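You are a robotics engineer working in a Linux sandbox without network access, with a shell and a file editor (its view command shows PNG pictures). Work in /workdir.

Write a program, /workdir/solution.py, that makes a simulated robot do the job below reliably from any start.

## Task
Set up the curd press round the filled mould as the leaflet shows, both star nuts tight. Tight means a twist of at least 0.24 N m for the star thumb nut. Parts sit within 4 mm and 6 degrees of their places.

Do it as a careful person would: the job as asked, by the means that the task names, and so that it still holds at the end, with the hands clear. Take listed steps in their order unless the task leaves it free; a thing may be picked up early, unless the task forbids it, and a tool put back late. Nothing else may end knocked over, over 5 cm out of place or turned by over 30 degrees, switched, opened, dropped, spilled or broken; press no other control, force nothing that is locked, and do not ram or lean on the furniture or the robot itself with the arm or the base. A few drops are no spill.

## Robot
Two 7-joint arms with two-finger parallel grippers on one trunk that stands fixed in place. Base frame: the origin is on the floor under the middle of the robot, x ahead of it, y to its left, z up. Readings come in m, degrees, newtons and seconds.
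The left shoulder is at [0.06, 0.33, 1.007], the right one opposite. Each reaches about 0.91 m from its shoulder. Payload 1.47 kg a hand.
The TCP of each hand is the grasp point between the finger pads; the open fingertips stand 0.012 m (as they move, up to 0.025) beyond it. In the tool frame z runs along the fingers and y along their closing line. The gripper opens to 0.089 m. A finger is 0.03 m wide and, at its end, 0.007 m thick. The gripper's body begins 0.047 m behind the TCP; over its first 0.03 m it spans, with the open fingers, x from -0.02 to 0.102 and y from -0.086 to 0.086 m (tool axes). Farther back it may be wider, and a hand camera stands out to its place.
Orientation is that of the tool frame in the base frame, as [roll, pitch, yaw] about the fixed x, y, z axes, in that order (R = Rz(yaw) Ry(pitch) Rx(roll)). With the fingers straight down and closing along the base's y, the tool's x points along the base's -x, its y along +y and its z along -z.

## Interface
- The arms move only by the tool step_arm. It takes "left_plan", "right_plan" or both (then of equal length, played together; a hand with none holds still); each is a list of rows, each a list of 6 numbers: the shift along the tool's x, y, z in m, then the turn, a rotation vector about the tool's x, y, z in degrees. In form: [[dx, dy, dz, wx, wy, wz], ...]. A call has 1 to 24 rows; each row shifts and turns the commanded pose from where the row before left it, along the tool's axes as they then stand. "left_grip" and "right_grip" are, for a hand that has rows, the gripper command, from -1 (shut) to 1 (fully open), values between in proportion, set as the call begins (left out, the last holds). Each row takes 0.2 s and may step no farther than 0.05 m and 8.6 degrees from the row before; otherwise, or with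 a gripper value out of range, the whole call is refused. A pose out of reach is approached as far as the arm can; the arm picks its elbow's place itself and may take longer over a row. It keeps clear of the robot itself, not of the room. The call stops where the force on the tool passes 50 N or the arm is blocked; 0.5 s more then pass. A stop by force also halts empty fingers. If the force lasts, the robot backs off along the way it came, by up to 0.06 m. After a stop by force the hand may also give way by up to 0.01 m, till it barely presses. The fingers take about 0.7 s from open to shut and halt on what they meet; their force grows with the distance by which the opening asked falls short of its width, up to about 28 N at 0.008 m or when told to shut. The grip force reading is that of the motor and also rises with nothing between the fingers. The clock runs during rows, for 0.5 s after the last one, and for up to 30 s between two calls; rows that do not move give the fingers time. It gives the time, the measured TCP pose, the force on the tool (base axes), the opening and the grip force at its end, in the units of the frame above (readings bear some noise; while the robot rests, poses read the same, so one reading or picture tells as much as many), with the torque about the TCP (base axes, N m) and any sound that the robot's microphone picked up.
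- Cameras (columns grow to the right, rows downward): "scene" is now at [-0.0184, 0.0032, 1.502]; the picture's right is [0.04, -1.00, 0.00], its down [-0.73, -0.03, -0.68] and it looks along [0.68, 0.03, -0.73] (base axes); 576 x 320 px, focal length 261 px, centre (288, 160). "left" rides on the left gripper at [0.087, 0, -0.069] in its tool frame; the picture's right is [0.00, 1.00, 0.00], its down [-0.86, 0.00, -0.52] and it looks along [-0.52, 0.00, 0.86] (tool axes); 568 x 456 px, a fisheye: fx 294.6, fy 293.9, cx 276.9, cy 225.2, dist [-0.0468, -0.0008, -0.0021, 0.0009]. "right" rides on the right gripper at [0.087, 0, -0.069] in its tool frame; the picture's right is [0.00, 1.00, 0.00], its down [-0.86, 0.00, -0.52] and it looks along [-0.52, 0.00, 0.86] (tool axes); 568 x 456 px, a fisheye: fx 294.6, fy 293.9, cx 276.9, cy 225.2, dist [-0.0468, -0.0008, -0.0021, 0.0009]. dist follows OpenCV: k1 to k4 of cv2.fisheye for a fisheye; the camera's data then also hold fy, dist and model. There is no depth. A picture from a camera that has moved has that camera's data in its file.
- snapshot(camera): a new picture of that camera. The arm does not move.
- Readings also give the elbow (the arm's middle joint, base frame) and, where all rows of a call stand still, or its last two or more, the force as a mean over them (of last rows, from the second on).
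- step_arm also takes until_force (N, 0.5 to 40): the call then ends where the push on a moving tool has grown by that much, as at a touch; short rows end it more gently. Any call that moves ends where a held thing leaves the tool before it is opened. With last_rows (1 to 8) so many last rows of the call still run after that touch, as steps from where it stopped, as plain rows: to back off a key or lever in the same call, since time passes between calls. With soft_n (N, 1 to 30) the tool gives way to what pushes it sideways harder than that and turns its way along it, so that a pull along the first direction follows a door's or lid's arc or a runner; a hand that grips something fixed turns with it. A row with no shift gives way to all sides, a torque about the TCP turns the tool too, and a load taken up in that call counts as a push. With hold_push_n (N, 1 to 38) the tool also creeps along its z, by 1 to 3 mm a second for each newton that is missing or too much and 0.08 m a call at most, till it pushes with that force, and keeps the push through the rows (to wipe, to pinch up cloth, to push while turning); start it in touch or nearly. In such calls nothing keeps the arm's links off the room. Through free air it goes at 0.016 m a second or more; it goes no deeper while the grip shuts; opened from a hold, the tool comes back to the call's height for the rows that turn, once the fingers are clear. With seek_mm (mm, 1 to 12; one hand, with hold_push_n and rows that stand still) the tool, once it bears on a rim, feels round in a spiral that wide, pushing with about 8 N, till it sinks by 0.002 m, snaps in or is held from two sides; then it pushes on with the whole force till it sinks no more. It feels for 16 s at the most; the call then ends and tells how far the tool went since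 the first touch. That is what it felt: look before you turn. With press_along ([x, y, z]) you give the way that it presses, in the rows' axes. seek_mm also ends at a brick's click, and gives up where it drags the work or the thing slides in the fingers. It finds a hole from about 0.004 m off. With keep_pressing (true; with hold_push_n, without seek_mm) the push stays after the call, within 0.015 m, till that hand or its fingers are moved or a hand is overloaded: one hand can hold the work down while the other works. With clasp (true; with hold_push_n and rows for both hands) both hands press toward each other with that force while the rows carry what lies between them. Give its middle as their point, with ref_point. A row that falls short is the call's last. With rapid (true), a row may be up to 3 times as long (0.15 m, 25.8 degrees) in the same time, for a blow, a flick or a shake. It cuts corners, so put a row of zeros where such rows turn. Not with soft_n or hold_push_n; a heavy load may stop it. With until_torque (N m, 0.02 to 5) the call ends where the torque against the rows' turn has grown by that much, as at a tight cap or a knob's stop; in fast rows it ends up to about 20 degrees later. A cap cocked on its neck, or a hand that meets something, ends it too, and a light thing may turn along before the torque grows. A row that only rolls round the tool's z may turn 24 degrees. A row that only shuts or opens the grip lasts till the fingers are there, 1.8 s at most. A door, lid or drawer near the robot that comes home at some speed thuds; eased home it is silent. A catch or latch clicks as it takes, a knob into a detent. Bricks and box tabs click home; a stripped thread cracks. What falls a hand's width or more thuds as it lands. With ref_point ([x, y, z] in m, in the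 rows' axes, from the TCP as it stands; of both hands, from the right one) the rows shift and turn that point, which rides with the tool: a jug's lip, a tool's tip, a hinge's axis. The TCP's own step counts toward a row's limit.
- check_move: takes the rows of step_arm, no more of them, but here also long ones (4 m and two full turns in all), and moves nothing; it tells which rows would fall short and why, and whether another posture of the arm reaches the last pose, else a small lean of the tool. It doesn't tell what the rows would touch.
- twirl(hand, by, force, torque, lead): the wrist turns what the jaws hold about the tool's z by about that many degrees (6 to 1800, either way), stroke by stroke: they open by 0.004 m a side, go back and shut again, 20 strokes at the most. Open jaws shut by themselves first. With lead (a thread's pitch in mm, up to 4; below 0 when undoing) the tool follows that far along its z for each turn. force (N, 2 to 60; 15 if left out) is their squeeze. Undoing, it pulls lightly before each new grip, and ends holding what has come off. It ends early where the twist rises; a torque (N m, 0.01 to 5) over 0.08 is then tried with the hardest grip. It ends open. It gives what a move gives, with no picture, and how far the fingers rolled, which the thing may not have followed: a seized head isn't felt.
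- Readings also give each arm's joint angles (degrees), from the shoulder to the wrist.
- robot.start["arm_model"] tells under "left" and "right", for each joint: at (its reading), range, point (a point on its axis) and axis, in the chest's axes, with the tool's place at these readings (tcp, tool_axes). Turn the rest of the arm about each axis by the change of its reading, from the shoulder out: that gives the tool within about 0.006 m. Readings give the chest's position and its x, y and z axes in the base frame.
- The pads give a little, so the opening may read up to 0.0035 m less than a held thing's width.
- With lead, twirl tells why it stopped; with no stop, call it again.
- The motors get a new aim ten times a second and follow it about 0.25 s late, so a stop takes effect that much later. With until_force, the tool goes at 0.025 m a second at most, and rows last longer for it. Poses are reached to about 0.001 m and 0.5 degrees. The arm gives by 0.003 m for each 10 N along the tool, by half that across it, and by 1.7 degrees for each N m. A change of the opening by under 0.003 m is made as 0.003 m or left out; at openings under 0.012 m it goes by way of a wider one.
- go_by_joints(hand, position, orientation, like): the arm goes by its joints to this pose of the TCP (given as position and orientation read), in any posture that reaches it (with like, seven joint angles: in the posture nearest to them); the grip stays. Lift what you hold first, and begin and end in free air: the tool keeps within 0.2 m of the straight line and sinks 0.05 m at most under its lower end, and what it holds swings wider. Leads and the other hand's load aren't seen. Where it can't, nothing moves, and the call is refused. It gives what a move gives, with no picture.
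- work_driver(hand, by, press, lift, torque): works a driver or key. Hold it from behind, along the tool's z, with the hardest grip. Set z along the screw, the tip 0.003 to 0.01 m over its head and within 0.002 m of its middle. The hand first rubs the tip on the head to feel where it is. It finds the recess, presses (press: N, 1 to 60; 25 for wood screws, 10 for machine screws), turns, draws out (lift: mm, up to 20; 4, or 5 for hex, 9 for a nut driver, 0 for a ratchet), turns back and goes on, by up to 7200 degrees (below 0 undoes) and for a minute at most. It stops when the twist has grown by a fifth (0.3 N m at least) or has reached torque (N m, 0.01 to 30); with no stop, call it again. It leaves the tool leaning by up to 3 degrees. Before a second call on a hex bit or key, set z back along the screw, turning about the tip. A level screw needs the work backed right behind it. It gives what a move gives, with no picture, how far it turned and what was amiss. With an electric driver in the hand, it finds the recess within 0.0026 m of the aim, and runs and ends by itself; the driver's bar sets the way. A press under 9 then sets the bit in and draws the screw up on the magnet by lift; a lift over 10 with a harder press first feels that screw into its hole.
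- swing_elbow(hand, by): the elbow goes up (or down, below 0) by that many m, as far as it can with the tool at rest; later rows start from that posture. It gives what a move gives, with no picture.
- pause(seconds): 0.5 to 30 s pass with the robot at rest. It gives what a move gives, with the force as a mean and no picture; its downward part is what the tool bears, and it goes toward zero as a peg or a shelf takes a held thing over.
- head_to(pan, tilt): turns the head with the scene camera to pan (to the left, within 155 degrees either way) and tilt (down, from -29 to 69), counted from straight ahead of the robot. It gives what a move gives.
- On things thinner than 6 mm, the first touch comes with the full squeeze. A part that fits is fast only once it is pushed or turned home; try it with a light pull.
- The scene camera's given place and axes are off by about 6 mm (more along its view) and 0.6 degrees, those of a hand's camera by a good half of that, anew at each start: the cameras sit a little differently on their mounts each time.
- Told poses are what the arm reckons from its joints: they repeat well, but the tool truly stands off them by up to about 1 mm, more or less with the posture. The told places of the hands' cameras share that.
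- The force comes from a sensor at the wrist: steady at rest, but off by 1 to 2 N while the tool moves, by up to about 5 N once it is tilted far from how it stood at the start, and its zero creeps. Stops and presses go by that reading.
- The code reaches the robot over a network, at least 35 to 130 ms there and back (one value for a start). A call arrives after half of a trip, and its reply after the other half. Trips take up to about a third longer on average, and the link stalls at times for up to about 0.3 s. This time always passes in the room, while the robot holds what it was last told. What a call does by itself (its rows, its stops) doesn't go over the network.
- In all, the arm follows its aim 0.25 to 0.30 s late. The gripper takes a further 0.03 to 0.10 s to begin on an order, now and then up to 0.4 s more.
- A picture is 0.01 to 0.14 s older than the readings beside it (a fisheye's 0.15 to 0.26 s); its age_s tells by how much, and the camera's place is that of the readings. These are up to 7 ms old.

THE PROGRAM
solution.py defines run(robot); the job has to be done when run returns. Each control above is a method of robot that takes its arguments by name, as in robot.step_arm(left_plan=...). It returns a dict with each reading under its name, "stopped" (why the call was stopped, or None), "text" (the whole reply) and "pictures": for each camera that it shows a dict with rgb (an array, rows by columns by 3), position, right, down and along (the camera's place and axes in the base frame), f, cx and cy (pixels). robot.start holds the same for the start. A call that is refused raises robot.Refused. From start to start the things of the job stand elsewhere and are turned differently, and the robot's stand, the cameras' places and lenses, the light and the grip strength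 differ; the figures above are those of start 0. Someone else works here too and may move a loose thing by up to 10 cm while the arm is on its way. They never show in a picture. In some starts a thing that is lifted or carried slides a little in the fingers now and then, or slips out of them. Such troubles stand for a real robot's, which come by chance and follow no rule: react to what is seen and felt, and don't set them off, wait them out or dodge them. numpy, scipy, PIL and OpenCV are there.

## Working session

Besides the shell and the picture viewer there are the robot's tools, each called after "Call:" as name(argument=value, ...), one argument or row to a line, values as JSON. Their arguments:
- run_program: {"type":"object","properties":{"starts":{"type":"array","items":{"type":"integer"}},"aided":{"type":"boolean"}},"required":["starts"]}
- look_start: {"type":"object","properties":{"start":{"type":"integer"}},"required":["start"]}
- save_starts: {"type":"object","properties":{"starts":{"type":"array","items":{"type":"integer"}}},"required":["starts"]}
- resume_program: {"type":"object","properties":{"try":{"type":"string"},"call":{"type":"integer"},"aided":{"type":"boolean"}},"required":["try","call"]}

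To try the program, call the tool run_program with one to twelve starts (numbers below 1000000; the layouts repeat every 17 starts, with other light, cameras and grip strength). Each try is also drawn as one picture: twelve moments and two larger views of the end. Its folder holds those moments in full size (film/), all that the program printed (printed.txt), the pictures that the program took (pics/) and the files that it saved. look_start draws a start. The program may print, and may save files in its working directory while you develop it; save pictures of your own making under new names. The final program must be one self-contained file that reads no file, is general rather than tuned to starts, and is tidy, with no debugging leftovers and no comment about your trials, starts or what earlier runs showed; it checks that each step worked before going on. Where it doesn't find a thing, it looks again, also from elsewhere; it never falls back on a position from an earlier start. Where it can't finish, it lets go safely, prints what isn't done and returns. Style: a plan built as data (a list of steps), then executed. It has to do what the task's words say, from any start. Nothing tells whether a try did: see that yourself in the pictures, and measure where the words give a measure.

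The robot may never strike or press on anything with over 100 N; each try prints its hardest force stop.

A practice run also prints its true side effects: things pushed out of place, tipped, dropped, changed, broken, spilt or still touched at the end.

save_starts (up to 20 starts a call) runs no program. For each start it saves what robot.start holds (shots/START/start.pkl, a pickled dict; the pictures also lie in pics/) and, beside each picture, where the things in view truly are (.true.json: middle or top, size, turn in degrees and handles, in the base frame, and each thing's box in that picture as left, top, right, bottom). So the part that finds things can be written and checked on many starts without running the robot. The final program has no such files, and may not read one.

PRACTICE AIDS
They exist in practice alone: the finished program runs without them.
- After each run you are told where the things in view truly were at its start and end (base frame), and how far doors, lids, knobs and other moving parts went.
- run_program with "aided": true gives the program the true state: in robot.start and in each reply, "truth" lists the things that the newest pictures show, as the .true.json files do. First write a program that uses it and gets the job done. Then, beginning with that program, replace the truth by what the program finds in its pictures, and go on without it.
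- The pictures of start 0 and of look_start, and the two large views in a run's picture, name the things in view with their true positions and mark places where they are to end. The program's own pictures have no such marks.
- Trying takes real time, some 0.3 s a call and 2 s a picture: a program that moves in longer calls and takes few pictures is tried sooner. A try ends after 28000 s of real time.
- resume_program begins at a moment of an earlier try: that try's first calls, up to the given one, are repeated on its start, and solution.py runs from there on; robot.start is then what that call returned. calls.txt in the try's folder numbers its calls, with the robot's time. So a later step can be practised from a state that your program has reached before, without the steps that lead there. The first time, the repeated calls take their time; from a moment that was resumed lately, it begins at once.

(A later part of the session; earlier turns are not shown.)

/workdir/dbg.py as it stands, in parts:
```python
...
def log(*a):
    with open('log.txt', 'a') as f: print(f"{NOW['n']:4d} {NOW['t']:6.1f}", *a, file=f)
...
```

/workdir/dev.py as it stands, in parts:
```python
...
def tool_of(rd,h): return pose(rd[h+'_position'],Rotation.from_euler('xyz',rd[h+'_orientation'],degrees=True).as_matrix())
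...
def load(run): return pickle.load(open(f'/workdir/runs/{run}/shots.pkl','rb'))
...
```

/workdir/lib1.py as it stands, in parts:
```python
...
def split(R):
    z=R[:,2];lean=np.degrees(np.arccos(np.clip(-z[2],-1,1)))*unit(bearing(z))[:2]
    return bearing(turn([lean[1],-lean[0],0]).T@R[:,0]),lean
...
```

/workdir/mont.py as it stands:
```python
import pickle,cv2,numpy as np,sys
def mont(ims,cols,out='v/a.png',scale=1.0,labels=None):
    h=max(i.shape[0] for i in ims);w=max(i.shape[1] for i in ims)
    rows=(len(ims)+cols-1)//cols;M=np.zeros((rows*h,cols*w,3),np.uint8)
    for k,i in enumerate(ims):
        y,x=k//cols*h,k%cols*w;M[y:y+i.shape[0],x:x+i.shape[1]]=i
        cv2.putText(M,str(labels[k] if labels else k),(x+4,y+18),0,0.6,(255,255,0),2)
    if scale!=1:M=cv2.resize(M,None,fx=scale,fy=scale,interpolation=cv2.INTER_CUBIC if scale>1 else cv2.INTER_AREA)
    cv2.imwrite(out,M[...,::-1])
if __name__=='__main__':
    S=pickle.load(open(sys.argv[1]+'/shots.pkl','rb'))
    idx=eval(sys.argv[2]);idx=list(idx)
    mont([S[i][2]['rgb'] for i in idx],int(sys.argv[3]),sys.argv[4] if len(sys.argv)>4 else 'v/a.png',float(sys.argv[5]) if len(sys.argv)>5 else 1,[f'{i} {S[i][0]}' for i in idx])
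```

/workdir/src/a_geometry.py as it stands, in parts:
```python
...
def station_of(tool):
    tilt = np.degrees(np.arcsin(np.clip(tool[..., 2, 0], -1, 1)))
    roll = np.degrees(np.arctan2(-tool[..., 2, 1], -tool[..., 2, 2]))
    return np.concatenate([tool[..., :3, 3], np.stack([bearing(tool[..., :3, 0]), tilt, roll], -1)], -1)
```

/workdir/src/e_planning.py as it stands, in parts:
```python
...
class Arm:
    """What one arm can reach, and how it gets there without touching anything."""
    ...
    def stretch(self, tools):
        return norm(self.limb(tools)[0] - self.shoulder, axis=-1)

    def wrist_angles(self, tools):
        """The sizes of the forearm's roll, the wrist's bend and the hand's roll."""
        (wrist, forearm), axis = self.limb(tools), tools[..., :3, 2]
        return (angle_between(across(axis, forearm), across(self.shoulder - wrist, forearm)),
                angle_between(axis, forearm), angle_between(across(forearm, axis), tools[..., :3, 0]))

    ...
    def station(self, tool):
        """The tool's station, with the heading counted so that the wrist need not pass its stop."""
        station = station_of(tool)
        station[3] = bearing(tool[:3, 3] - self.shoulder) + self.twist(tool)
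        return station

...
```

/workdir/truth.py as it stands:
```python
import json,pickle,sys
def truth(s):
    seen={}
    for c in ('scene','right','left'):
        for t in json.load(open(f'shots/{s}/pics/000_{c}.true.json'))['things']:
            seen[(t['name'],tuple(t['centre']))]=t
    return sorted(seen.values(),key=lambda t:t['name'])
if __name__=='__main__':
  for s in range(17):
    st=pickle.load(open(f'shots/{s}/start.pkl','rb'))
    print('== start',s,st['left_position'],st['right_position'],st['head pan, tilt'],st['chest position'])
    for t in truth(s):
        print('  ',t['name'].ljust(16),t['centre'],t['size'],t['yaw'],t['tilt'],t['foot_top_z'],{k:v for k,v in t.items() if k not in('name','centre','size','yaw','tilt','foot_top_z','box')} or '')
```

```bash
cd /workdir; cat > lg <<'E'
#!/bin/bash
# lg run [from-pattern] [n]
f=/workdir/runs/$1/log.txt
if [ -n "$2" ]; then sed -n "/$2/,\$p" $f; else cat $f; fi | grep -v "press True" | sed 's/  */ /g; s/\[ /[/g; s/ \]/]/g; s/true-est //; s/row [0-9]* (\(left\|right\) hand): //' | cut -c1-165 | head -${3:-200}
E
chmod +x lg; ./lg 021_start4 "== 8" 110
```

```text
 343 558.6 == 8 put a collar on the first rod
 357 580.4 examined 3 collar [0.5451 -0.1765 0.7717] t31@120 [[-2.1 4.5 -3.7] t0] like 0.38
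 357 580.4 take right [0.538 -0.164 0.793 -60.314 51.359 -0.] -> [0.586 0.055 0.946 18.525 20. -0.] fall 0
 369 604.1 held collar [0.5462 -0.1761 0.8168] t31@119 [[-3.2 3.1 -3.8] t0] w 0.0189 d [-0.3 -1.2 -0.4] [-0.2 -0.3 -0.1] m 0.31
 374 614.9 held collar [0.585 0.0528 0.9653] t13@20 [[-2. -0.8 -2.3] t32] w 0.0189 d [-3.4 1.4 -3.5] [0. -11.9 0.] m 0.64
 379 620.2 held collar [0.5873 0.0551 0.9669] t10@18 [[-1.3 -0.1 -4.9] t19] w 0.0189 d [-0.8 0.3 -2.4] [0.1 -10.5 0.] m 0.82
 381 626.0 stop r [0.582 0.0545 0.9674] F [1.1, -0.3, 0.5] T [0.0, 0.1, 0.03] w 0.0185 force
 382 627.1 stop r [0.582 0.0545 0.9671] F [1.0, -0.2, 0.2] T [0.01, 0.06, 0.04] w 0.0185 force
 383 632.7 stop r [0.5816 0.0539 0.9536] F [0.9, 0.7, 0.5] T [-0.01, 0.07, 0.01] w 0.0185 it sank and bears again, or is held from two sides
 386 635.6 held collar [0.5879 0.0552 0.9661] t4@5 [[0.1 -0.2 -6.1] t7] w 0.0185 d [-0.1 -0.9 -1.] [0.3 -4.6 0.3] m 0.73
 391 641.8 stop r [0.5801 0.0544 0.978] F [0.3, -0.6, -0.1] T [0.01, 0.08, 0.04] w 0.0185 force
 392 643.0 stop r [0.5801 0.0544 0.9777] F [0.4, -0.3, -0.1] T [-0.02, 0.12, 0.03] w 0.0185 force
 393 656.3 stop r [0.5787 0.0591 0.9398] F [0.4, 0.4, 1.0] T [0.02, 0.07, 0.04] w 0.0185 it sank and bears again, or is held from two sides
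 393 656.3 release collar [0.5868 0.0605 0.9197] t1@-173 [[1.2 -5.5 40.3] t7] rel [101.5 -4.5 152.3]
 403 669.9 review collar [0.5864 0.0599 0.9204] t8@-155 [[0.6 0.1 -6.4] t5] rel [100.5 -2.4 153.]
 403 669.9 == 9 put a collar on the second rod
 418 692.9 examined 3 collar [0.5902 -0.1662 0.768] t0@0 [[-2.2 -0.8 0.] t0] like 0.37
 418 692.9 take left [0.589 -0.162 0.794 -70.557 30. -0.] -> [0.784 0.055 0.947 -31.468 30. -0.] fall 0
 434 723.2 held collar [0.59 -0.1666 0.8133] t0@129 [[-0. -0.4 -1.3] t0] w 0.0185 d [0.1 0.1 0.] [-0.1 0. -0.1] m 0.71
 439 731.0 held collar [0.7876 0.0518 0.9644] t0@-61 [[-0.6 -0.8 -1.4] t1] w 0.0185 d [0.3 -0.3 0.2] [-0.1 0.1 -0.1] m 0.67
 442 735.4 stop l [0.7846 0.0534 0.9793] F [0.2, 0.4, -0.9] T [-0.07, 0.0, -0.05] w 0.0185 force
 443 737.4 stop l [0.7846 0.0538 0.9687] F [0.0, 0.5, -1.0] T [-0.09, -0.01, -0.05] w 0.0185 force
 444 746.9 stop l [0.7823 0.0538 0.9419] F [0.2, 0.3, 0.4] T [-0.08, 0.01, -0.05] w 0.0185 it sank and bears again, or is held from two sides
 444 746.9 release collar [0.7865 0.0516 0.9157] t1@161 [[0.5 -0.6 47.3] t1] rel [-97.8 0. 148.2]
 455 761.1 review collar [0.7869 0.0512 0.913] t5@51 [[-0.9 -0.2 1.] t5] rel [-98.7 1.1 145.5]
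 455 761.1 == 10 put a star nut on the first rod
 456 766.1 UNFOLD left [-92.3, -33.1, 45.1, 116.2, 22.9, 88.6, -52.9]
 473 789.3 examined 3 nut [0.6533 -0.4066 0.77] t0@0 [[0.7 0.6 0.] t0] like 0.52
 473 789.3 take right [0.653 -0.406 0.791 -8.804 10. -0.] -> [0.588 0.061 0.965 37.314 10. -0.] fall 0
 483 812.9 held nut [0.6523 -0.4061 0.8123] t3@175 [[1.7 -0.9 2.7] t0] w 0.0366 d [-1.3 -0.1 2.8] [-0.1 3.2 0.4] m 0.53
 488 822.7 held nut [0.5883 0.0601 0.9727] t2@44 [[1.7 1.9 1.3] t3] w 0.0366 d [-1.1 0.5 -0.9] [0.1 -1.6 0.3] m 0.57
 492 826.4 held nut [0.5866 0.0604 0.9744] t1@13 [[2.4 2.6 1.6] t2] w 0.0366 d [-0.3 0.3 -0.2] [0.1 -0.4 0.3] m 0.52
 497 833.8 stop r [0.5877 0.0623 0.9775] F [-0.2, -0.9, 0.4] T [0.04, 0.05, 0.02] w 0.0366 force
 498 834.9 stop r [0.5876 0.0624 0.9776] F [0.3, -0.7, 0.2] T [0.04, 0.09, 0.02] w 0.0366 force
 499 840.2 stop r [0.5878 0.0617 0.9687] F [0.2, -1.1, 1.2] T [0.1, 0.05, 0.02] w 0.0366 it sank and bears again, or is held from two sides
 499 840.2 release nut [0.5861 0.0592 0.9454] t0@54 [[2.9 3.8 30.6] t2] rel [100. 1.1 175.5]
 509 851.9 review nut [0.5862 0.0592 0.9418] t2@143 [[0.8 1.8 2.2] t0] rel [99.1 1.9 171.9]
 509 851.9 == 11 put a star nut on the second rod
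 510 856.9 UNFOLD right [-139.7, 38.9, 130.6, 115.5, -28.3, 91.7, -3.3]
 527 884.6 examined 3 nut [0.5918 -0.4028 0.77] t0@0 [[1.2 0.8 0.] t0] like 0.50
 527 884.6 take right [0.587 -0.397 0.792 -53.768 40. -0.] -> [0.779 0.048 0.966 27.243 40. -0.] fall 0
 542 915.5 held nut [0.5935 -0.4017 0.8112] t0@137 [[-1.5 -1.3 3.8] t1] w 0.0359 d [-2.3 -1.7 2.9] [-0.2 0.3 0.3] m 0.73
 547 925.7 held nut [0.7851 0.0488 0.9749] t0@-81 [[0.9 1.2 3.1] t1] w 0.0359 d [-0.8 1.9 -1.1] [-0.3 0. 0.3] m 0.62
 552 930.2 held nut [0.7849 0.0521 0.9746] t0@-174 [[1.1 0.9 3.4] t1] w 0.0359 d [0.3 0. 0.] [-0.3 0.3 0.2] m 0.66
 555 936.0 stop r [0.78 0.0482 0.9764] F [3.1, -1.2, 0.2] T [0.0, -0.01, 0.03] w 0.0359 force
 556 937.8 stop r [0.7802 0.048 0.9664] F [3.9, -1.1, -0.3] T [-0.02, -0.01, 0.05] w 0.0359 force
 556 937.8 release nut [0.7856 0.0507 0.9411] t0@109 [[0.4 2.3 36.9] t1] rel [-101.4 1.3 171.1]
 566 950.4 TROUBLE the nut is not where it was put
 567 955.2 UNFOLD right [-150.3, 32.6, 136.0, 115.9, -21.9, 88.7, -9.3]
 583 988.9 examined 3 nut [0.7871 0.0521 0.9414] t5@-177 [[-0.1 -1.1 2.6] t0] like 0.45
 591 1009.7 review nut [0.7871 0.0522 0.9422] t3@136 [[-0.1 -1.2 1.8] t0] rel [-100.8 0.4 172.3]
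 591 1009.7 == 12 run the first nut down
 599 1020.0 review nut [0.5871 0.0611 0.9429] t2@140 [[-0.1 -0.1 1.1] t0] rel [100.1 -0.5 172.9]
 599 1020.0 stroke left 25 [0.587 0.061 0.955 75.832 0. -0.]
 612 1044.3 stop l [0.5869 0.0607 0.9542] F [-0.5, 1.4, -0.5] T [-0.05, 0.01, 0.02] w 0.0355 
 617 1059.0 stop l [0.5868 0.0605 0.9533] F [0.3, 0.2, -2.7] T [-0.05, -0.03, -0.04] w 0.0363 
 622 1074.7 stop l [0.5871 0.0607 0.9532] F [0.2, 0.1, -2.6] T [-0.07, -0.01, -0.01] w 0.0366 
 628 1090.7 stop l [0.5871 0.0606 0.9525] F [-0.3, 0.7, -6.4] T [-0.02, -0.02, 0.01] w 0.0366 
 633 1105.6 stop l [0.587 0.0607 0.9519] F [0.1, -0.2, -8.5] T [-0.03, -0.02, 0.03] w 0.0363 
 638 1120.5 stop l [0.5873 0.0602 0.9518] F [-0.5, 0.1, -9.0] T [-0.03, 0.08, -0.01] w 0.0359 
 646 1138.7 stop l [0.5878 0.0607 0.9519] F [1.3, 1.0, -9.2] T [-0.04, 0.1, 0.03] w 0.0355 
 652 1155.1 stop l [0.5853 0.0586 0.9495] F [-4.2, -2.5, -0.2] T [0.05, 0.23, 0.03] w 0.0359 
 657 1169.8 stop l [0.5854 0.0593 0.9485] F [-3.6, -2.4, -0.6] T [-0.04, -0.02, 0.02] w 0.0363 
 659 1173.1 wound (np.float64(1851.4285714285718), False) nut [0.5876 0.0607 0.9364] t2@141 [[-0.6 0.3 7.6] t0]
 659 1173.1 == 13 tighten both nuts
 667 1184.6 review nut [0.7858 0.0521 0.9426] t3@55 [[0.2 -1.1 1.4] t0] rel [-98. 0.5 172.6]
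 667 1184.6 stroke left 7 [0.782 0.052 0.958 4.762 30. -0.]
 676 1198.6 stop l [0.7833 0.0545 0.9587] F [0.6, -1.6, -0.5] T [-0.07, -0.04, -0.05] w 0.0359 
 684 1208.3 stop l [0.7828 0.0552 0.9569] F [-0.1, 0.2, -4.0] T [-0.05, -0.01, -0.03] w 0.0359 
 691 1217.2 stop l [0.7831 0.0546 0.9579] F [1.5, -1.2, -2.0] T [-0.03, -0.02, -0.05] w 0.0366 
 699 1226.7 stop l [0.7836 0.0559 0.9574] F [3.8, -0.7, -2.5] T [-0.1, -0.04, -0.03] w 0.0363 
 707 1237.0 stop l [0.7833 0.0562 0.9573] F [3.6, 0.9, -4.5] T [-0.09, -0.05, -0.01] w 0.0355 
 712 1244.2 stop l [0.7835 0.0564 0.9568] F [6.4, -1.3, -4.0] T [-0.11, 0.02, 0.01] w 0.0363 
 718 1253.0 stop l [0.7836 0.0554 0.9565] F [1.2, 4.7, -0.6] T [0.07, -0.03, 0.0] w 0.0366 
 724 1263.0 stop l [0.7838 0.0545 0.9564] F [3.5, 3.1, -0.6] T [-0.04, 0.02, 0.0] w 0.0366 
 729 1270.7 stop l [0.7835 0.0551 0.956] F [3.8, 2.2, -0.7] T [-0.08, -0.03, -0.01] w 0.0359 
 737 1279.2 REFUSED step_arm row 1 steps farther than a row can; nothing moved
 737 1279.2 TROUBLE row 1 steps farther than a row can; nothing moved
 745 1288.4 review nut [0.786 0.0523 0.9411] t3@52 [[-0. -0.3 0.9] t0] rel [-98. 0.6 171.1]
 745 1288.4 stroke left 7 [0.782 0.052 0.957 4.785 30. -0.]
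 753 1301.7 stop l [0.7837 0.0547 0.9571] F [3.4, -0.5, -0.6] T [-0.05, 0.04, -0.01] w 0.0363 
 761 1311.3 stop l [0.7837 0.0545 0.9559] F [3.9, -2.0, -0.6] T [-0.07, -0.02, 0.0] w 0.0366 
 766 1318.7 stop l [0.7837 0.055 0.9549] F [4.2, -1.1, -2.6] T [0.09, -0.06, -0.01] w 0.0363 
 774 1327.3 REFUSED step_arm row 1 steps farther than a row can; nothing moved
 774 1327.3 TROUBLE row 1 steps farther than a row can; nothing moved
 782 1336.3 review nut [0.7861 0.0527 0.9407] t2@30 [[-0.1 -0.7 1.3] t0] rel [-98. 0.4 170.7]
 782 1336.3 stroke left 7 [0.783 0.052 0.956 4.812 30. -0.]
 795 1351.6 REFUSED step_arm row 1 steps farther than a row can; nothing moved
 795 1351.6 TROUBLE row 1 steps farther than a row can; nothing moved
 803 1361.3 review nut [0.7859 0.0528 0.9399] t1@47 [[0.1 -0.8 2.1] t0] rel [-98.3 -0.3 170.]
 803 1361.3 stroke left 7 [0.782 0.052 0.955 4.813 30. -0.]
 816 1380.9 stop l [0.783 0.0564 0.9549] F [7.0, -1.1, -0.5] T [-0.07, -0.14, -0.01] w 0.0355 
 821 1388.3 stop l [0.7833 0.0562 0.9547] F [7.7, 0.0, -3.4] T [-0.06, -0.17, 0.0] w 0.0363 
 829 1397.4 REFUSED step_arm row 1 steps farther than a row can; nothing moved
 829 1397.4 TROUBLE row 1 steps farther than a row can; nothing moved
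 837 1406.7 review nut [0.7852 0.0545 0.9407] t3@32 [[-0.2 -0.5 0.3] t0] rel [-97.8 0.3 170.7]
 837 1406.7 stroke left 7 [0.782 0.054 0.956 4.911 30. -0.]
 847 1419.8 REFUSED step_arm row 1 steps farther than a row can; nothing moved
 847 1419.8 TROUBLE row 1 steps farther than a row can; nothing moved
 849 1422.7 TROUBLE the left hand was stopped: the arm fell short
 857 1430.6 review nut [0.7852 0.0548 0.9392] t1@26 [[-0.2 -0.8 1.8] t0] rel [-98.4 -0.4 169.2]
 857 1430.6 stroke left 7 [0.782 0.055 0.955 4.935 30. -0.]
 869 1448.3 stop l [0.7827 0.0573 0.9543] F [1.1, -0.6, -0.4] T [0.0, 0.03, -0.01] w 0.0366 
 874 1455.8 stop l [0.7824 0.0576 0.9528] F [-0.4, -0.1, -3.3] T [0.16, -0.01, -0.04] w 0.0363 
 880 1464.9 stop l [0.7828 0.0583 0.9532] F [2.5, -1.2, -2.9] T [0.09, -0.08, 0.0] w 0.0355 
 885 1473.4 stop l [0.7828 0.0582 0.9531] F [7.3, -0.5, -0.3] T [-0.03, 0.03, 0.0] w 0.0363 
 893 1484.4 stop l [0.7829 0.058 0.9546] F [5.9, -0.3, -0.6] T [-0.04, 0.02, 0.01] w 0.0366 
 901 1494.5 stop l [0.7823 0.0587 0.9535] F [3.3, 0.0, -0.5] T [0.0, 0.02, 0.01] w 0.0359 
 908 1504.2 stop l [0.7824 0.0595 0.9536] F [8.2, -1.1, -0.8] T [-0.05, -0.09, 0.01] w 0.0359 
 914 1512.5 stop l [0.7826 0.0595 0.9529] F [7.9, -1.0, -3.0] T [-0.05, -0.13, 0.02] w 0.0366 
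```

```bash
cd /workdir && tail -8 runs/021_start4/log.txt | cut -c1-220; cat > q.py <<'E'
from dev import *
C=pickle.load(open('runs/021_start4/calls.pkl','rb'))
for n,k,kw,r in C:
    if n>=908 or 600<n<623:
        p=np.array(kw.get('left_plan',[[0]*6]))
        print(n,k,len(p),p.sum(0).round(4),kw.get('left_grip',''),r.get('time'),station_of(tool_of(r,'left')).round(4) if 'time' in r else '',r.get('left_force'),r.get('left_opening'))
E
python3 q.py | sed 's/  */ /g'
```

```text
 901 1494.5    stop l [0.7823 0.0587 0.9535] F [3.3, 0.0, -0.5] T [0.0, 0.02, 0.01] w 0.0359 
 908 1504.2    stop l [0.7824 0.0595 0.9536] F [8.2, -1.1, -0.8] T [-0.05, -0.09, 0.01] w 0.0359 
 914 1512.5    stop l [0.7826 0.0595 0.9529] F [7.9, -1.0, -3.0] T [-0.05, -0.13, 0.02] w 0.0366 
 922 1521.1 REFUSED step_arm row 1 steps farther than a row can; nothing moved
 922 1521.1 TROUBLE row 1 steps farther than a row can; nothing moved
 922 1521.1 TROUBLE row 1 steps farther than a row can; nothing moved
 925 1534.3    stop l [0.5396 0.3389 1.0448] F [-0.2, 0.1, -0.4] T [0.0, -0.04, -0.01] w 0.0 row 24 (left hand): the held thing left the tool
 926 1536.0 END cpu 122
601 step_arm 6 [ 0.0123 -0.0018 0.0013 -2.9633 1.9563 -42.16 ] 1025.1 [ 0.6012 0.0556 1.0075 15.1 -3.7 -0.1 ] [0.1, 0.4, -0.5] 0.0466
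602 step_arm 14 [ -0.0069 -0.0125 0.0239 -1.6137 3.0397 -60.7902] 1028.6 [ 0.5866 0.0608 0.9847 75.8 -0.3 0.6 ] [0.1, 0.4, -0.6] 0.0466
603 pause 1 [0 0 0 0 0 0] 1029.7 [ 0.5866 0.0607 0.9846 75.7 -0.3 0.6 ] [0.2, 0.3, -0.7] 0.0466
604 snapshot 1 [0 0 0 0 0 0] None None None
605 step_arm 1 [ 0.0002 0.0009 -0.0008 -0.6003 0.2993 -0.1333] 1030.8 [ 0.587 0.0607 0.9854 75.7 -0.1 -0.1 ] [0.2, 0.2, -0.1] 0.0466
606 step_arm 1 [ 0.0001 0.0004 -0. 0.0702 0.0712 -0.091 ] 1031.7 [ 0.5878 0.0611 0.9852 75.7 -0. -0.1 ] [0.2, 0.3, -0.4] 0.0466
607 step_arm 1 [-0.0003 -0.0001 -0.0002 0.0706 0.0012 -0.0917] 1032.5 [ 0.5878 0.0611 0.9853 76.2 0. -0.1 ] [0.1, 0.2, -0.4] 0.0466
608 step_arm 1 [-0.0003 -0.0001 -0.0001 0.0683 -0.0019 0.2582] 1033.4 [ 0.5868 0.0592 0.9854 75.7 0.4 0. ] [0.2, 0.3, -0.5] 0.0466
609 step_arm 13 [-0.0002 -0.0002 0.03 0. 0. 0. ] 1036.7 [ 0.5871 0.0597 0.9558 75.7 0.4 0.1 ] [0.1, 0.4, -0.3] 0.0466
610 step_arm 1 [ 0.001 0.0002 0.0004 -0.0983 -0.3993 -0.1347] 1037.5 [ 0.5879 0.0608 0.9548 75.7 -0. -0.1 ] [0.0, 0.2, -0.4] 0.0466
611 step_arm 1 [0. 0. 0. 0. 0. 0.] -1.0 1038.8 [ 0.5871 0.061 0.9548 76.2 -0. 0.1 ] [-2.8, 1.3, 0.4] 0.0359
612 step_arm 24 [ -0.001 -0.0008 0.0014 0.4911 -0.0065 205.9062] 1044.3 [ 0.5869 0.0607 0.9542 -130. 0. -0.2 ] [-0.5, 1.4, -0.5] 0.0355
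613 step_arm 1 [0. 0. 0. 0. 0. 0.] 0.056179775280899014 1045.3 [ 0.5868 0.0603 0.9546 -130. 0.1 -0.2 ] [0.1, 0.3, -0.5] 0.0466
614 step_arm 24 [ 0. 0. 0. 0. 0. -205.7143] 1050.8 [ 0.5864 0.0599 0.955 75.9 -0.1 0.4 ] [0.2, 0.3, -0.5] 0.0466
615 step_arm 1 [ 0.001 0.0009 0.0003 -0.3999 0.1002 0.0679] 1051.7 [ 0.5878 0.0607 0.9541 75.7 0.1 -0.1 ] [0.2, 0.1, -0.6] 0.0466
616 step_arm 1 [0. 0. 0. 0. 0. 0.] -1.0 1052.7 [ 0.5871 0.061 0.9538 75.7 0.1 0.1 ] [-2.8, 0.8, 0.2] 0.0363
617 step_arm 24 [ -0.001 -0.0009 0.0004 0.3917 -0.13 205.6463] 1059.0 [ 0.5868 0.0605 0.9533 -129.7 0. -0.3 ] [0.3, 0.2, -2.7] 0.0363
618 step_arm 1 [0. 0. 0. 0. 0. 0.] 0.056179775280899014 1060.8 [ 0.587 0.0602 0.9542 -129.8 0.3 -0.3 ] [0.1, 0.2, -0.5] 0.0474
619 step_arm 24 [ 0. 0. 0. 0. 0. -205.7143] 1066.3 [ 0.5865 0.0604 0.9542 76. -0.2 0.5 ] [-0.1, 0.2, -0.6] 0.0474
620 step_arm 1 [ 0.0005 0.001 0.0002 -0.4997 0.2007 0.1674] 1067.1 [ 0.5877 0.0605 0.9541 75.5 -0.1 -0.1 ] [0.0, 0.2, -0.6] 0.0474
621 step_arm 1 [0. 0. 0. 0. 0. 0.] -1.0 1068.4 [ 0.5872 0.0607 0.9542 75.5 -0.1 0.1 ] [-3.1, 1.2, 0.4] 0.0366
622 step_arm 24 [ -0.0005 -0.001 0.0005 0.4837 -0.2377 205.5468] 1074.7 [ 0.5871 0.0607 0.9532 -129.8 0.1 -0.2 ] [0.2, 0.1, -2.6] 0.0366
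908 step_arm 6 [ -0.0012 -0.0046 -0.0015 -25.7989 -0.2762 44.5387] 1504.2 [ 0.7824 0.0595 0.9536 -45.8 30.2 -0.2 ] [8.2, -1.1, -0.8] 0.0359
909 step_arm 1 [0. 0. 0. 0. 0. 0.] 0.056179775280899014 1505.7 [ 0.7825 0.0594 0.9534 -45.7 30.2 -0.2 ] [0.1, 0.3, -0.4] 0.0474
910 step_arm 6 [ 0.0002 0.0032 0.0001 25.7143 0. -44.5384] 1507.5 [ 0.7793 0.0554 0.9549 4.9 29.8 0.2 ] [0.3, -0.1, -0.2] 0.0474
911 step_arm 1 [ 0.001 0.0014 0.0023 -0.1827 0.1999 -0.0305] 1508.4 [ 0.781 0.0544 0.9529 4.9 29.7 0. ] [0.0, 0.1, -0.2] 0.0474
912 step_arm 1 [ 0.0004 0.0002 -0.0002 0.0121 0.2101 -0.0204] 1509.4 [ 0.7814 0.0543 0.953 4.9 30.2 0. ] [-0.1, 0.2, -0.3] 0.0474
913 step_arm 1 [0. 0. 0. 0. 0. 0.] -1.0 1510.7 [ 0.7819 0.0566 0.9534 5.2 30.2 0.1 ] [-1.6, 2.6, 0.3] 0.0366
914 step_arm 6 [ -0.0012 -0.0049 -0.0019 -25.5705 -0.4222 44.5742] 1512.5 [ 0.7826 0.0595 0.9529 -46.1 30. 0.1 ] [7.9, -1.0, -3.0] 0.0366
915 step_arm 1 [0. 0. 0. 0. 0. 0.] 0.056179775280899014 1514.0 [ 0.7827 0.0595 0.9528 -46.1 30. 0.1 ] [0.1, 0.2, -0.6] 0.0462
916 step_arm 6 [ 0.0002 0.0032 0.0001 25.7143 0. -44.5384] 1515.8 [ 0.7799 0.0579 0.9546 5. 29.8 0.1 ] [0.0, 0.5, -0.2] 0.0462
917 step_arm 1 [ 0.0003 0.0039 0.0018 -0.1325 0.2 0.0564] 1517.1 [ 0.7803 0.0522 0.9535 5. 29.8 0. ] [-0.2, -0.1, -0.2] 0.0462
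918 step_arm 1 [ 0.0007 -0.0013 0.0006 -0.0228 0.1399 0.0398] 1517.9 [ 0.7808 0.0534 0.9527 5. 30.3 0.1 ] [0.0, 0.0, -0.2] 0.0462
919 step_arm 1 [ 0.0006 -0.0005 -0.0001 -0.0935 -0.2099 0.0385] 1518.9 [ 0.7811 0.0544 0.9535 5. 29.8 -0. ] [-0.3, 0.1, -0.3] 0.0462
920 step_arm 1 [ 0.0001 0.0002 0.0003 -0.0225 0.1399 0.0401] 1519.8 [ 0.7814 0.0546 0.9531 5. 29.8 0.1 ] [-0.1, 0.1, -0.2] 0.0462
921 step_arm 1 [0. 0. 0. 0. 0. 0.] -1.0 1521.1 [ 0.7815 0.0567 0.9531 4.9 30.1 0.2 ] [-2.1, 3.0, 0.9] 0.0363
923 step_arm 4 [ 0.0124 -0. -0.0217 0. 0. 0. ] 1523.0 [ 0.7808 0.0538 0.9747 4.8 29.9 -0.3 ] [-2.9, 0.0, -12.7] 0.0363
924 step_arm 24 [-0.0856 -0.1502 -0.0781 -0.6782 -9.0511 1.3856] 1528.5 [ 0.6648 0.2009 1.0206 3.8 22.3 0.3 ] [7.2, 2.5, -1.1] 0.0359
925 step_arm 24 [-0.1006 -0.1471 -0.0648 -0.4542 -9.0518 1.4656] 1534.3 [ 0.5396 0.3389 1.0448 1.7 11.9 -0.1 ] [-0.2, 0.1, -0.4] 0.0
926 pause 1 [0 0 0 0 0 0] 1536.0 [ 0.5397 0.3389 1.0447 1.7 11.8 -0.1 ] [0.0, -0.1, -0.4] 0.0
```

View /workdir/runs/021_start4/film.png

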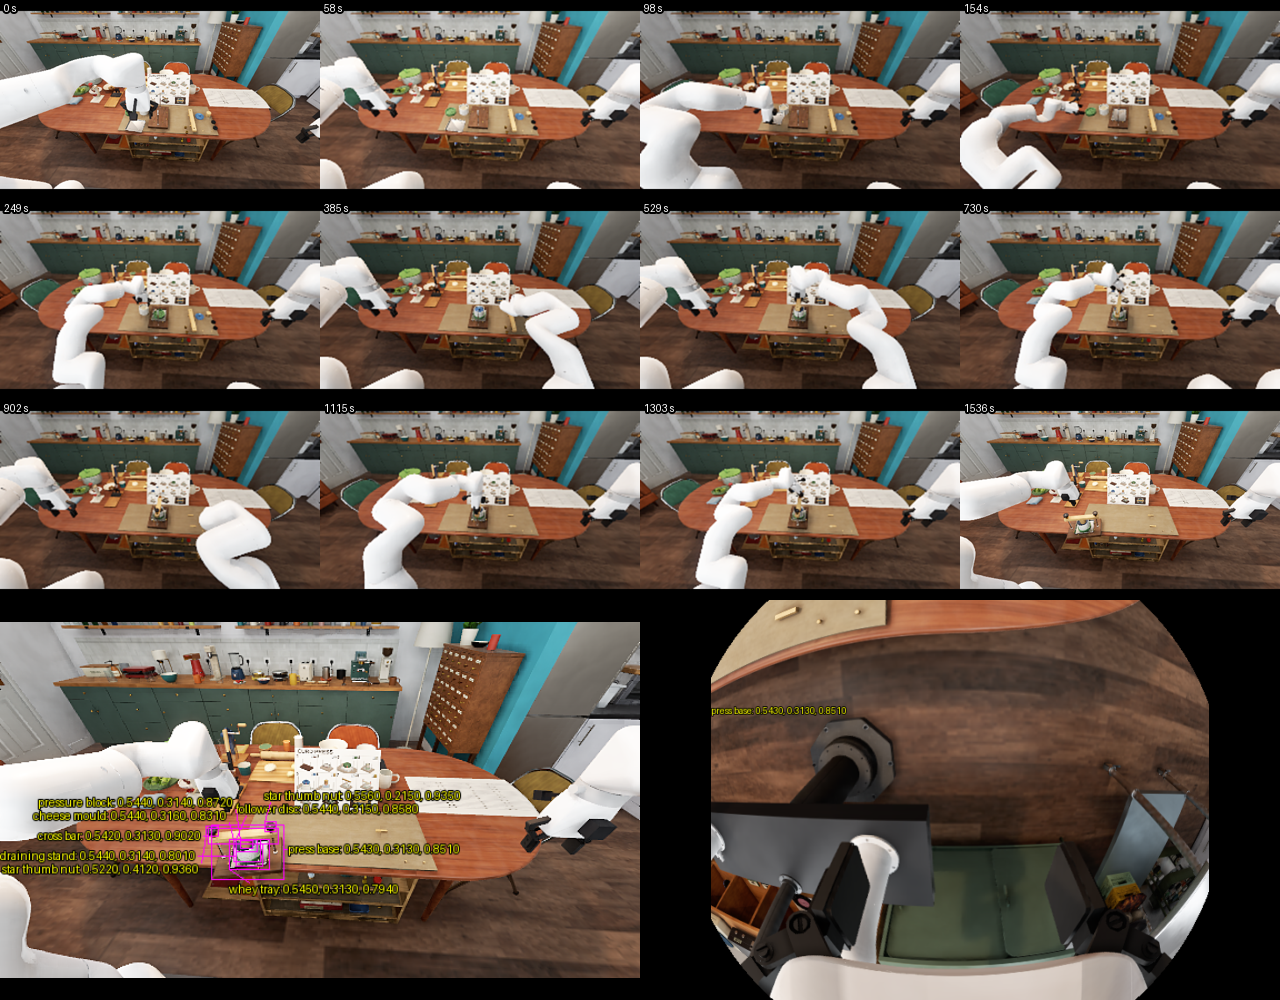

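```bash
cd /workdir && cat > short.py <<'E'
from dev import *
import re
for d in sorted(glob.glob(f'runs/{sys.argv[1]}*')):
    C={c[0]:c for c in pickle.load(open(d+'/calls.pkl','rb'))}
    for l in open(d+'/log.txt'):
        if 'TROUBLE' in l and 'fell short' in l:
            n=int(l.split()[0]);print(d[5:])
            for i in (n-1,n):
                if i not in C: continue
                _,k,kw,r=C[i]
                if 'time' not in r: continue
                h='left' if any(a.startswith('left') for a in kw) or kw.get('hand')=='left' else 'right';T=tool_of(r,h);a=Arm(h,None)
                print('  ',i,h[0],len(kw.get(h+'_plan',[])),a.station(T).round(3),np.round(r[h+'_joint angles']),a.stretch(T).round(3),np.round(a.wrist_angles(T)))
            print('   ',r['text'].split('\n')[0][:200])
E
python3 short.py 021 | sed 's/  */ /g'
```

```text
021_start12
 111 l 2 [ 0.54 -0.019 0.933 -6.9 24.9 -0.3 ] [ 35. 13. 4. 114. -25. 34. 50.] 0.457 [23. 33. 48.]
 112 l 13 [ 0.706 0.393 0.899 -15.2 24.6 -0.5 ] [-12. 25. 6. 104. 15. 30. -35.] 0.496 [19. 30. 37.]
 time: 186.3
021_start16
 149 l 4 [ 0.644 0.179 0.935 -10.8 6.2 -0.1 ] [ 1. 23. 16. 94. -8. 57. 9.] 0.528 [ 0. 57. 4.]
 150 l 12 [ 0.379 0.519 1.094 -0. -0.1 0.3 ] [-21. -21. -7. 117. -3. 84. -28.] 0.445 [ 0. 84. 30.]
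 time: 245.8
021_start16
 168 r 24 [ 0.65 0.009 0.927 19.8 25.9 -0.3 ] [ 12. 28. 21. 96. -27. 34. 29.] 0.518 [10. 31. 18.]
 169 r 4 [ 0.693 0.097 0.9 22.9 30.1 -0.2 ] [ 21. 46. 20. 74. -34. 35. 32.] 0.582 [12. 31. 20.]
 time: 280.4
021_start2
 112 l 4 [ 0.665 0.4 0.915 71.3 -11.6 -4.2 ] [-13. 31. 2. 83. 12. 68. 56.] 0.562 [13. 68. 56.]
 113 l 16 [ 0.632 0.016 0.89 55.3 0.7 0.6 ] [23. 41. 9. 71. -7. 69. 88.] 0.593 [ 1. 69. 85.]
 time: 183.2
021_start3
 215 r 22 [ 0.721 -0.075 0.912 37.1 8.5 0. ] [ 9. 48. 21. 60. -14. 66. -10.] 0.614 [ 3. 65. 18.]
 216 r 2 [ 0.713 -0.048 0.899 23.3 10.6 0.1 ] [ 13. 46. 17. 66. -14. 59. 7.] 0.603 [ 0. 58. 0.]
 time: 355.1
021_start3
 372 r 1 [ 0.694 -0.06 0.941 22.8 25.2 0. ] [ 3. 30. 24. 93. -20. 35. 12.] 0.53 [ 0. 34. 0.]
 373 r 12 [ 0.674 -0.01 0.916 -37.1 55.1 0.4 ] [ 50. 42. -12. 81. -56. 59. 110.] 0.574 [ 63. 64. 110.]
 time: 614.7
021_start4
 848 l 1 [ 0.781 0.053 0.956 5. 29.7 -0.1 ] [ 35. 47. -19. 63. -1. 46. 31.] 0.612 [19. 47. 39.]
 849 l 4 [ 0.75 0.065 1.002 -21.1 24.9 0.2 ] [25. 36. -6. 69. 4. 50. -2.] 0.596 [ 0. 49. 0.]
 time: 1422.7
021_start9
 59 l 3 [ 0.576 0.241 0.888 -1.2 9.9 0. ] [ -9. 10. 20. 122. -8. 39. 14.] 0.421 [ 2. 39. 11.]
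 60 l 11 [ 0.71 0.015 0.89 -21.3 10.7 0.6 ] [ 15. 50. 20. 61. -20. 61. 14.] 0.612 [ 2. 59. 6.]
 time: 96.0
```

```bash
cd /workdir && ./lg 021_start9 "== 5" 42; echo; ./lg 021_start11 "== 2" 32; ./lg 021_start11 "== 6" 6
```

```text
 200 316.2 == 5 put the follower on the curd
 216 340.6 examined 3 follower [0.7201 -0.4049 0.778] t0@0 [[-0.1 -0.1 0.] t0] like 0.76
 216 340.6 take right [0.719 -0.405 0.801 -10. 10. -0.] -> [0.669 -0.081 0.882 16.315 10. -0.] fall 0
 228 363.2 stop r [0.7195 -0.4049 0.8356] F [0.0, 0.0, 0.5] T [-0.01, 0.02, 0.0] w 0.0 the held thing left the tool
 229 364.7 TROUBLE the follower slipped out of the fingers
 242 380.2 examined 3 follower [0.722 -0.4037 0.778] t0@0 [[0. -0.3 0.] t0] like 0.74
 242 380.2 take right [0.721 -0.404 0.801 -9.949 10. -0.] -> [0.669 -0.081 0.882 16.315 10. -0.] fall 0
 252 399.6 held follower [0.7222 -0.4035 0.8228] t1@-30 [[-0.2 0.5 0.2] t0] w 0.0211 d [-0.2 -0.2 0.3] [0.1 -0.4 0.] m 0.68
 257 407.0 held follower [0.6693 -0.0816 0.8924] t1@-8 [[0.7 0.6 -0.4] t1] w 0.0211 d [-0.9 0.2 0.1] [0.2 -1.1 0.] m 0.73
 259 412.0 stop r [0.6679 -0.0814 0.8852] F [-0.2, 0.5, 0.8] T [-0.06, -0.02, -0.02] w 0.0211 force
 259 412.0 release follower [0.6687 -0.0815 0.8616] t0@47 [[1.3 0.5 30.4] t1] rel [0.2 0.9 84.6]
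 269 423.5 review follower [0.6684 -0.0831 0.859] t2@-65 [[0.6 2.1 2.] t0] rel [0.5 1.4 81.9]
 269 423.5 == 6 put the block over the follower's knob
 270 428.4 UNFOLD right [-146.1, 35.7, 133.8, 116.5, -25.0, 89.4, -6.4]
 288 459.2 examined 3 block [0.67 -0.5539 0.7715] t91@82 [[-0. -0.1 -0.5] t90] like 0.65
 288 459.2 take right [0.673 -0.533 0.782 82.409 -40.867 -0.] -> [0.663 -0.091 0.895 56.31 50. -0.] fall 0
 302 482.0 held block [0.6691 -0.5539 0.817] t91@83 [[0.9 -0.1 -1.] t90] w 0.0413 d [-1.3 -1.2 -0.9] [-0. -0.2 -0.] m 0.65
 307 490.3 held block [0.6678 -0.0822 0.9099] t0@34 [[0.2 1.2 -0.9] t179] w 0.0413 d [-1. 0.8 -0.6] [-0. -0.3 -0.] m 0.91
 312 496.0 stop r [0.6647 -0.0907 0.9207] F [-0.5, -0.6, 0.6] T [0.02, -0.04, -0.03] w 0.0413 force
 313 497.1 stop r [0.6647 -0.0908 0.9207] F [-0.8, -0.3, 0.5] T [0.02, -0.08, -0.07] w 0.0413 force
 314 514.3 stop r [0.6597 -0.0885 0.9206] F [-0.9, -1.8, 4.6] T [-0.02, -0.05, -0.03] w 0.0413 
 317 516.3 held block [0.6628 -0.0797 0.907] t0@-178 [[0.2 1.7 0.] t179] w 0.0413 d [-0.2 0.1 -0.1] [0. -0.1 0.] m 0.87
 323 521.1 held block [0.6679 -0.0834 0.9094] t0@165 [[0.1 1.4 -0.4] t179] w 0.0413 d [-0. 0.2 0.2] [0. 0. 0.] m 0.92
 328 526.9 stop r [0.6644 -0.0918 0.9205] F [-0.3, 0.0, 0.5] T [0.0, -0.04, -0.04] w 0.0413 force
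 329 528.0 stop r [0.6639 -0.0918 0.9205] F [-0.9, -0.4, 0.6] T [0.04, -0.08, -0.07] w 0.0413 force
 330 545.1 stop r [0.6626 -0.097 0.9205] F [-0.3, -1.1, 4.1] T [-0.01, -0.12, -0.11] w 0.0413 
 333 547.2 held block [0.665 -0.0883 0.9072] t0@166 [[1. 1.3 -0.2] t179] w 0.0413 d [0. -0.4 0.3] [0. -0.1 0.] m 0.93
 337 550.4 held block [0.6686 -0.0838 0.9097] t0@170 [[0.4 1.8 0.3] t179] w 0.0413 d [-0.4 0.4 -0.4] [0. 0.1 0.] m 0.92
 338 552.9 stop r [0.6646 -0.0911 0.9207] F [-1.2, -0.3, 0.3] T [0.06, -0.1, -0.07] w 0.0413 force
 339 554.1 stop r [0.6645 -0.0912 0.9207] F [-1.0, -0.4, 0.4] T [0.06, -0.09, -0.05] w 0.0413 force
 340 571.3 stop r [0.66 -0.0886 0.9207] F [-1.1, -1.6, 2.6] T [0.06, -0.1, -0.06] w 0.0413 
 341 572.3 TROUBLE the block would not go home
 345 582.9 stop r [0.5559 0.0839 0.8038] F [-0.8, -0.3, -0.7] T [0.09, -0.09, -0.09] w 0.0413 force
 345 582.9 release block [0.5584 0.0916 0.7821] t0@-8 [[110.6 -173.6 127.9] t179] rel [148.8 -142.9 0.7]
 361 604.8 examined 3 block [0.5582 0.0954 0.7824] t180@-32 [[-0.2 -1.4 -0.4] t180] like 0.52
 361 604.8 MAKE WAY
 361 604.8 TROUBLE the block can't be taken as it lies
 385 666.0 TROUBLE the block can't be seen closely
 393 680.1 TROUBLE the block can't be seen closely
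 401 693.5 TROUBLE the block can't be seen closely
 409 706.6 TROUBLE the block can't be seen closely
 417 720.4 TROUBLE the block can't be seen closely

 33 43.0 == 2 put the tray between the base's pins
 48 76.5 examined 3 tray [0.6046 0.174 0.7686] t0@0 y89.8 [[0.4 1. 0.4] t0 y-90.0] like 0.73
 48 76.5 take right [0.546 0.174 0.793 89.85 10. -0.] -> [0.582 -0.048 0.821 84.965 10. -0.] fall 0
 63 105.8 held tray [0.604 0.173 0.8104] t2@33 y89.7 [[1. 2. 0.6] t2 y-90.0] w 0.0033 d [-1.7 -0.8 3.3] [1.2 -0.8 0.2] m 0.78
 68 117.1 held tray [0.6401 -0.053 0.8268] t1@89 y85.6 [[-1.1 4. -13.8] t11 y-94.0] w 0.0036 d [-0.7 -0.2 -0.6] [0.1 -0.4 -0.4] m 0.37
 70 121.4 stop r [0.5822 -0.0481 0.8298] F [-0.1, -0.1, -1.3] T [-0.04, 0.04, -0.03] w 0.0033 force
 71 122.5 stop r [0.5823 -0.0482 0.8293] F [-0.4, -0.5, -0.3] T [0.0, 0.02, 0.0] w 0.0027 force
 74 124.9 held tray [0.6396 -0.0533 0.8257] t0@-57 y85.0 [[-0.6 4.3 -13.7] t12 y-94.0] w 0.0036 d [0.3 -0. 0.4] [0. 0.3 0.] m 0.38
 79 131.8 stop r [0.5814 -0.0491 0.8267] F [0.4, 0.3, -0.1] T [-0.1, 0.04, 0.01] w 0.0027 force
 80 132.9 stop r [0.5814 -0.0492 0.8267] F [0.3, 0.2, -0.1] T [-0.06, 0.02, 0.01] w 0.0027 force
 83 135.5 held tray [0.6386 -0.0556 0.8244] t0@141 y85.0 [[-1.6 3.6 -15.4] t12 y-94.0] w 0.0036 d [-0.3 0.1 -0.4] [-0.5 -0.1 -0.2] m 0.37
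 86 140.2 stop r [0.5817 -0.048 0.8326] F [0.2, 0.0, -1.5] T [-0.02, 0.06, 0.0] w 0.0033 force
 87 141.4 stop r [0.5823 -0.0485 0.8307] F [-0.2, 0.0, -1.0] T [-0.08, 0.04, 0.0] w 0.0027 force
 88 152.3 stop r [0.5811 -0.0506 0.8266] F [-0.4, 0.1, 1.3] T [0.0, 0.03, 0.06] w 0.0033 it sank and bears again, or is held from two sides
 89 153.7 TROUBLE the tray would not go home
 94 167.5 stop r [0.544 0.1713 0.7995] F [0.5, 0.5, -0.1] T [0.0, 0.03, 0.01] w 0.0027 force
 94 167.5 release tray [0.6019 0.1701 0.7729] t0@161 y90.0 [[35.1 -222.1 36.1] t12 y-94.0] rel [220.4 58.3 6.8]
 110 193.5 examined 3 tray [0.6032 0.1699 0.7686] t0@0 y89.5 [[-0.2 2.1 0.4] t0 y-90.0] like 0.76
 110 193.5 take right [0.545 0.17 0.793 89.481 10. -0.] -> [0.581 -0.05 0.819 84.594 10. -0.] fall 0
 123 221.4 stop r [0.5447 0.1698 0.8309] F [0.1, 0.4, -0.2] T [-0.04, 0.02, 0.01] w 0.0 the held thing left the tool
 124 222.9 TROUBLE the tray slipped out of the fingers
 138 244.4 examined 3 tray [0.6002 0.1706 0.7686] t0@0 y89.7 [[-0.2 2.4 0.4] t0 y-90.0] like 0.78
 138 244.4 take right [0.542 0.17 0.793 89.674 10. -0.] -> [0.581 -0.05 0.819 84.594 10. -0.] fall 0
 151 270.4 held tray [0.5992 0.1715 0.812] t1@49 y89.8 [[0.8 1.5 0.] t1 y-90.0] w 0.0033 d [0.1 -0.4 0.3] [0.7 -1.1 0.1] m 0.74
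 157 279.8 held tray [0.6397 -0.0546 0.8203] t0@-109 y85.2 [[0.3 2.6 3.7] t1 y-95.0] w 0.0033 d [-0.9 0.2 3.5] [0.1 0.3 -0.4] m 0.81
 162 287.2 stop r [0.5813 -0.0498 0.8211] F [0.5, 0.0, -1.5] T [-0.03, 0.09, 0.0] w 0.0033 force
 162 287.2 release tray [0.6397 -0.0551 0.7937] t0@-148 y84.1 [[0.3 3.1 30.3] t1 y-95.0] rel [-0.4 -0.4 28.]
 173 301.2 review tray [0.6403 -0.0514 0.7966] t1@27 y83.9 [[-0.3 -1.6 0.4] t0 y-96.0] rel [1.4 -0.4 30.8]
 173 301.2 == 3 put the draining stand in the tray
 189 323.7 examined 3 stand [0.7169 0.2874 0.772] t0@0 [[1.1 1.6 0.] t0] like 0.84
 189 323.7 take left [0.708 0.241 0.797 -10.009 10. -0.] -> [0.613 -0.09 0.827 -35.298 10. -0.] fall 0
 204 351.8 held stand [0.7183 0.2862 0.8167] t1@-34 [[0.7 1.8 0.3] t0] w 0.0081 d [0.9 0.7 0.7] [0.4 -0.7 0.1] m 0.86
 344 569.2 == 6 put the block over the follower's knob
 360 591.1 examined 3 block [0.7611 -0.5073 0.77] t92@93 [[-0.1 -0.7 1.] t90] like 0.79
 360 591.1 take right [0.758 -0.488 0.783 87.045 -31.327 -11.723] -> [0.626 -0.052 0.891 -5.065 60. -0.] fall 0
 370 606.9 TROUBLE the block is no longer where it was
 384 630.3 examined 3 block [0.761 -0.5071 0.7696] t91@93 [[-0. -0.9 1.4] t90] like 0.79
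 384 630.3 take right [0.76 -0.486 0.78 93.195 -41.239 -0.] -> [0.629 -0.052 0.893 -5.065 50. -0.] fall 0
```

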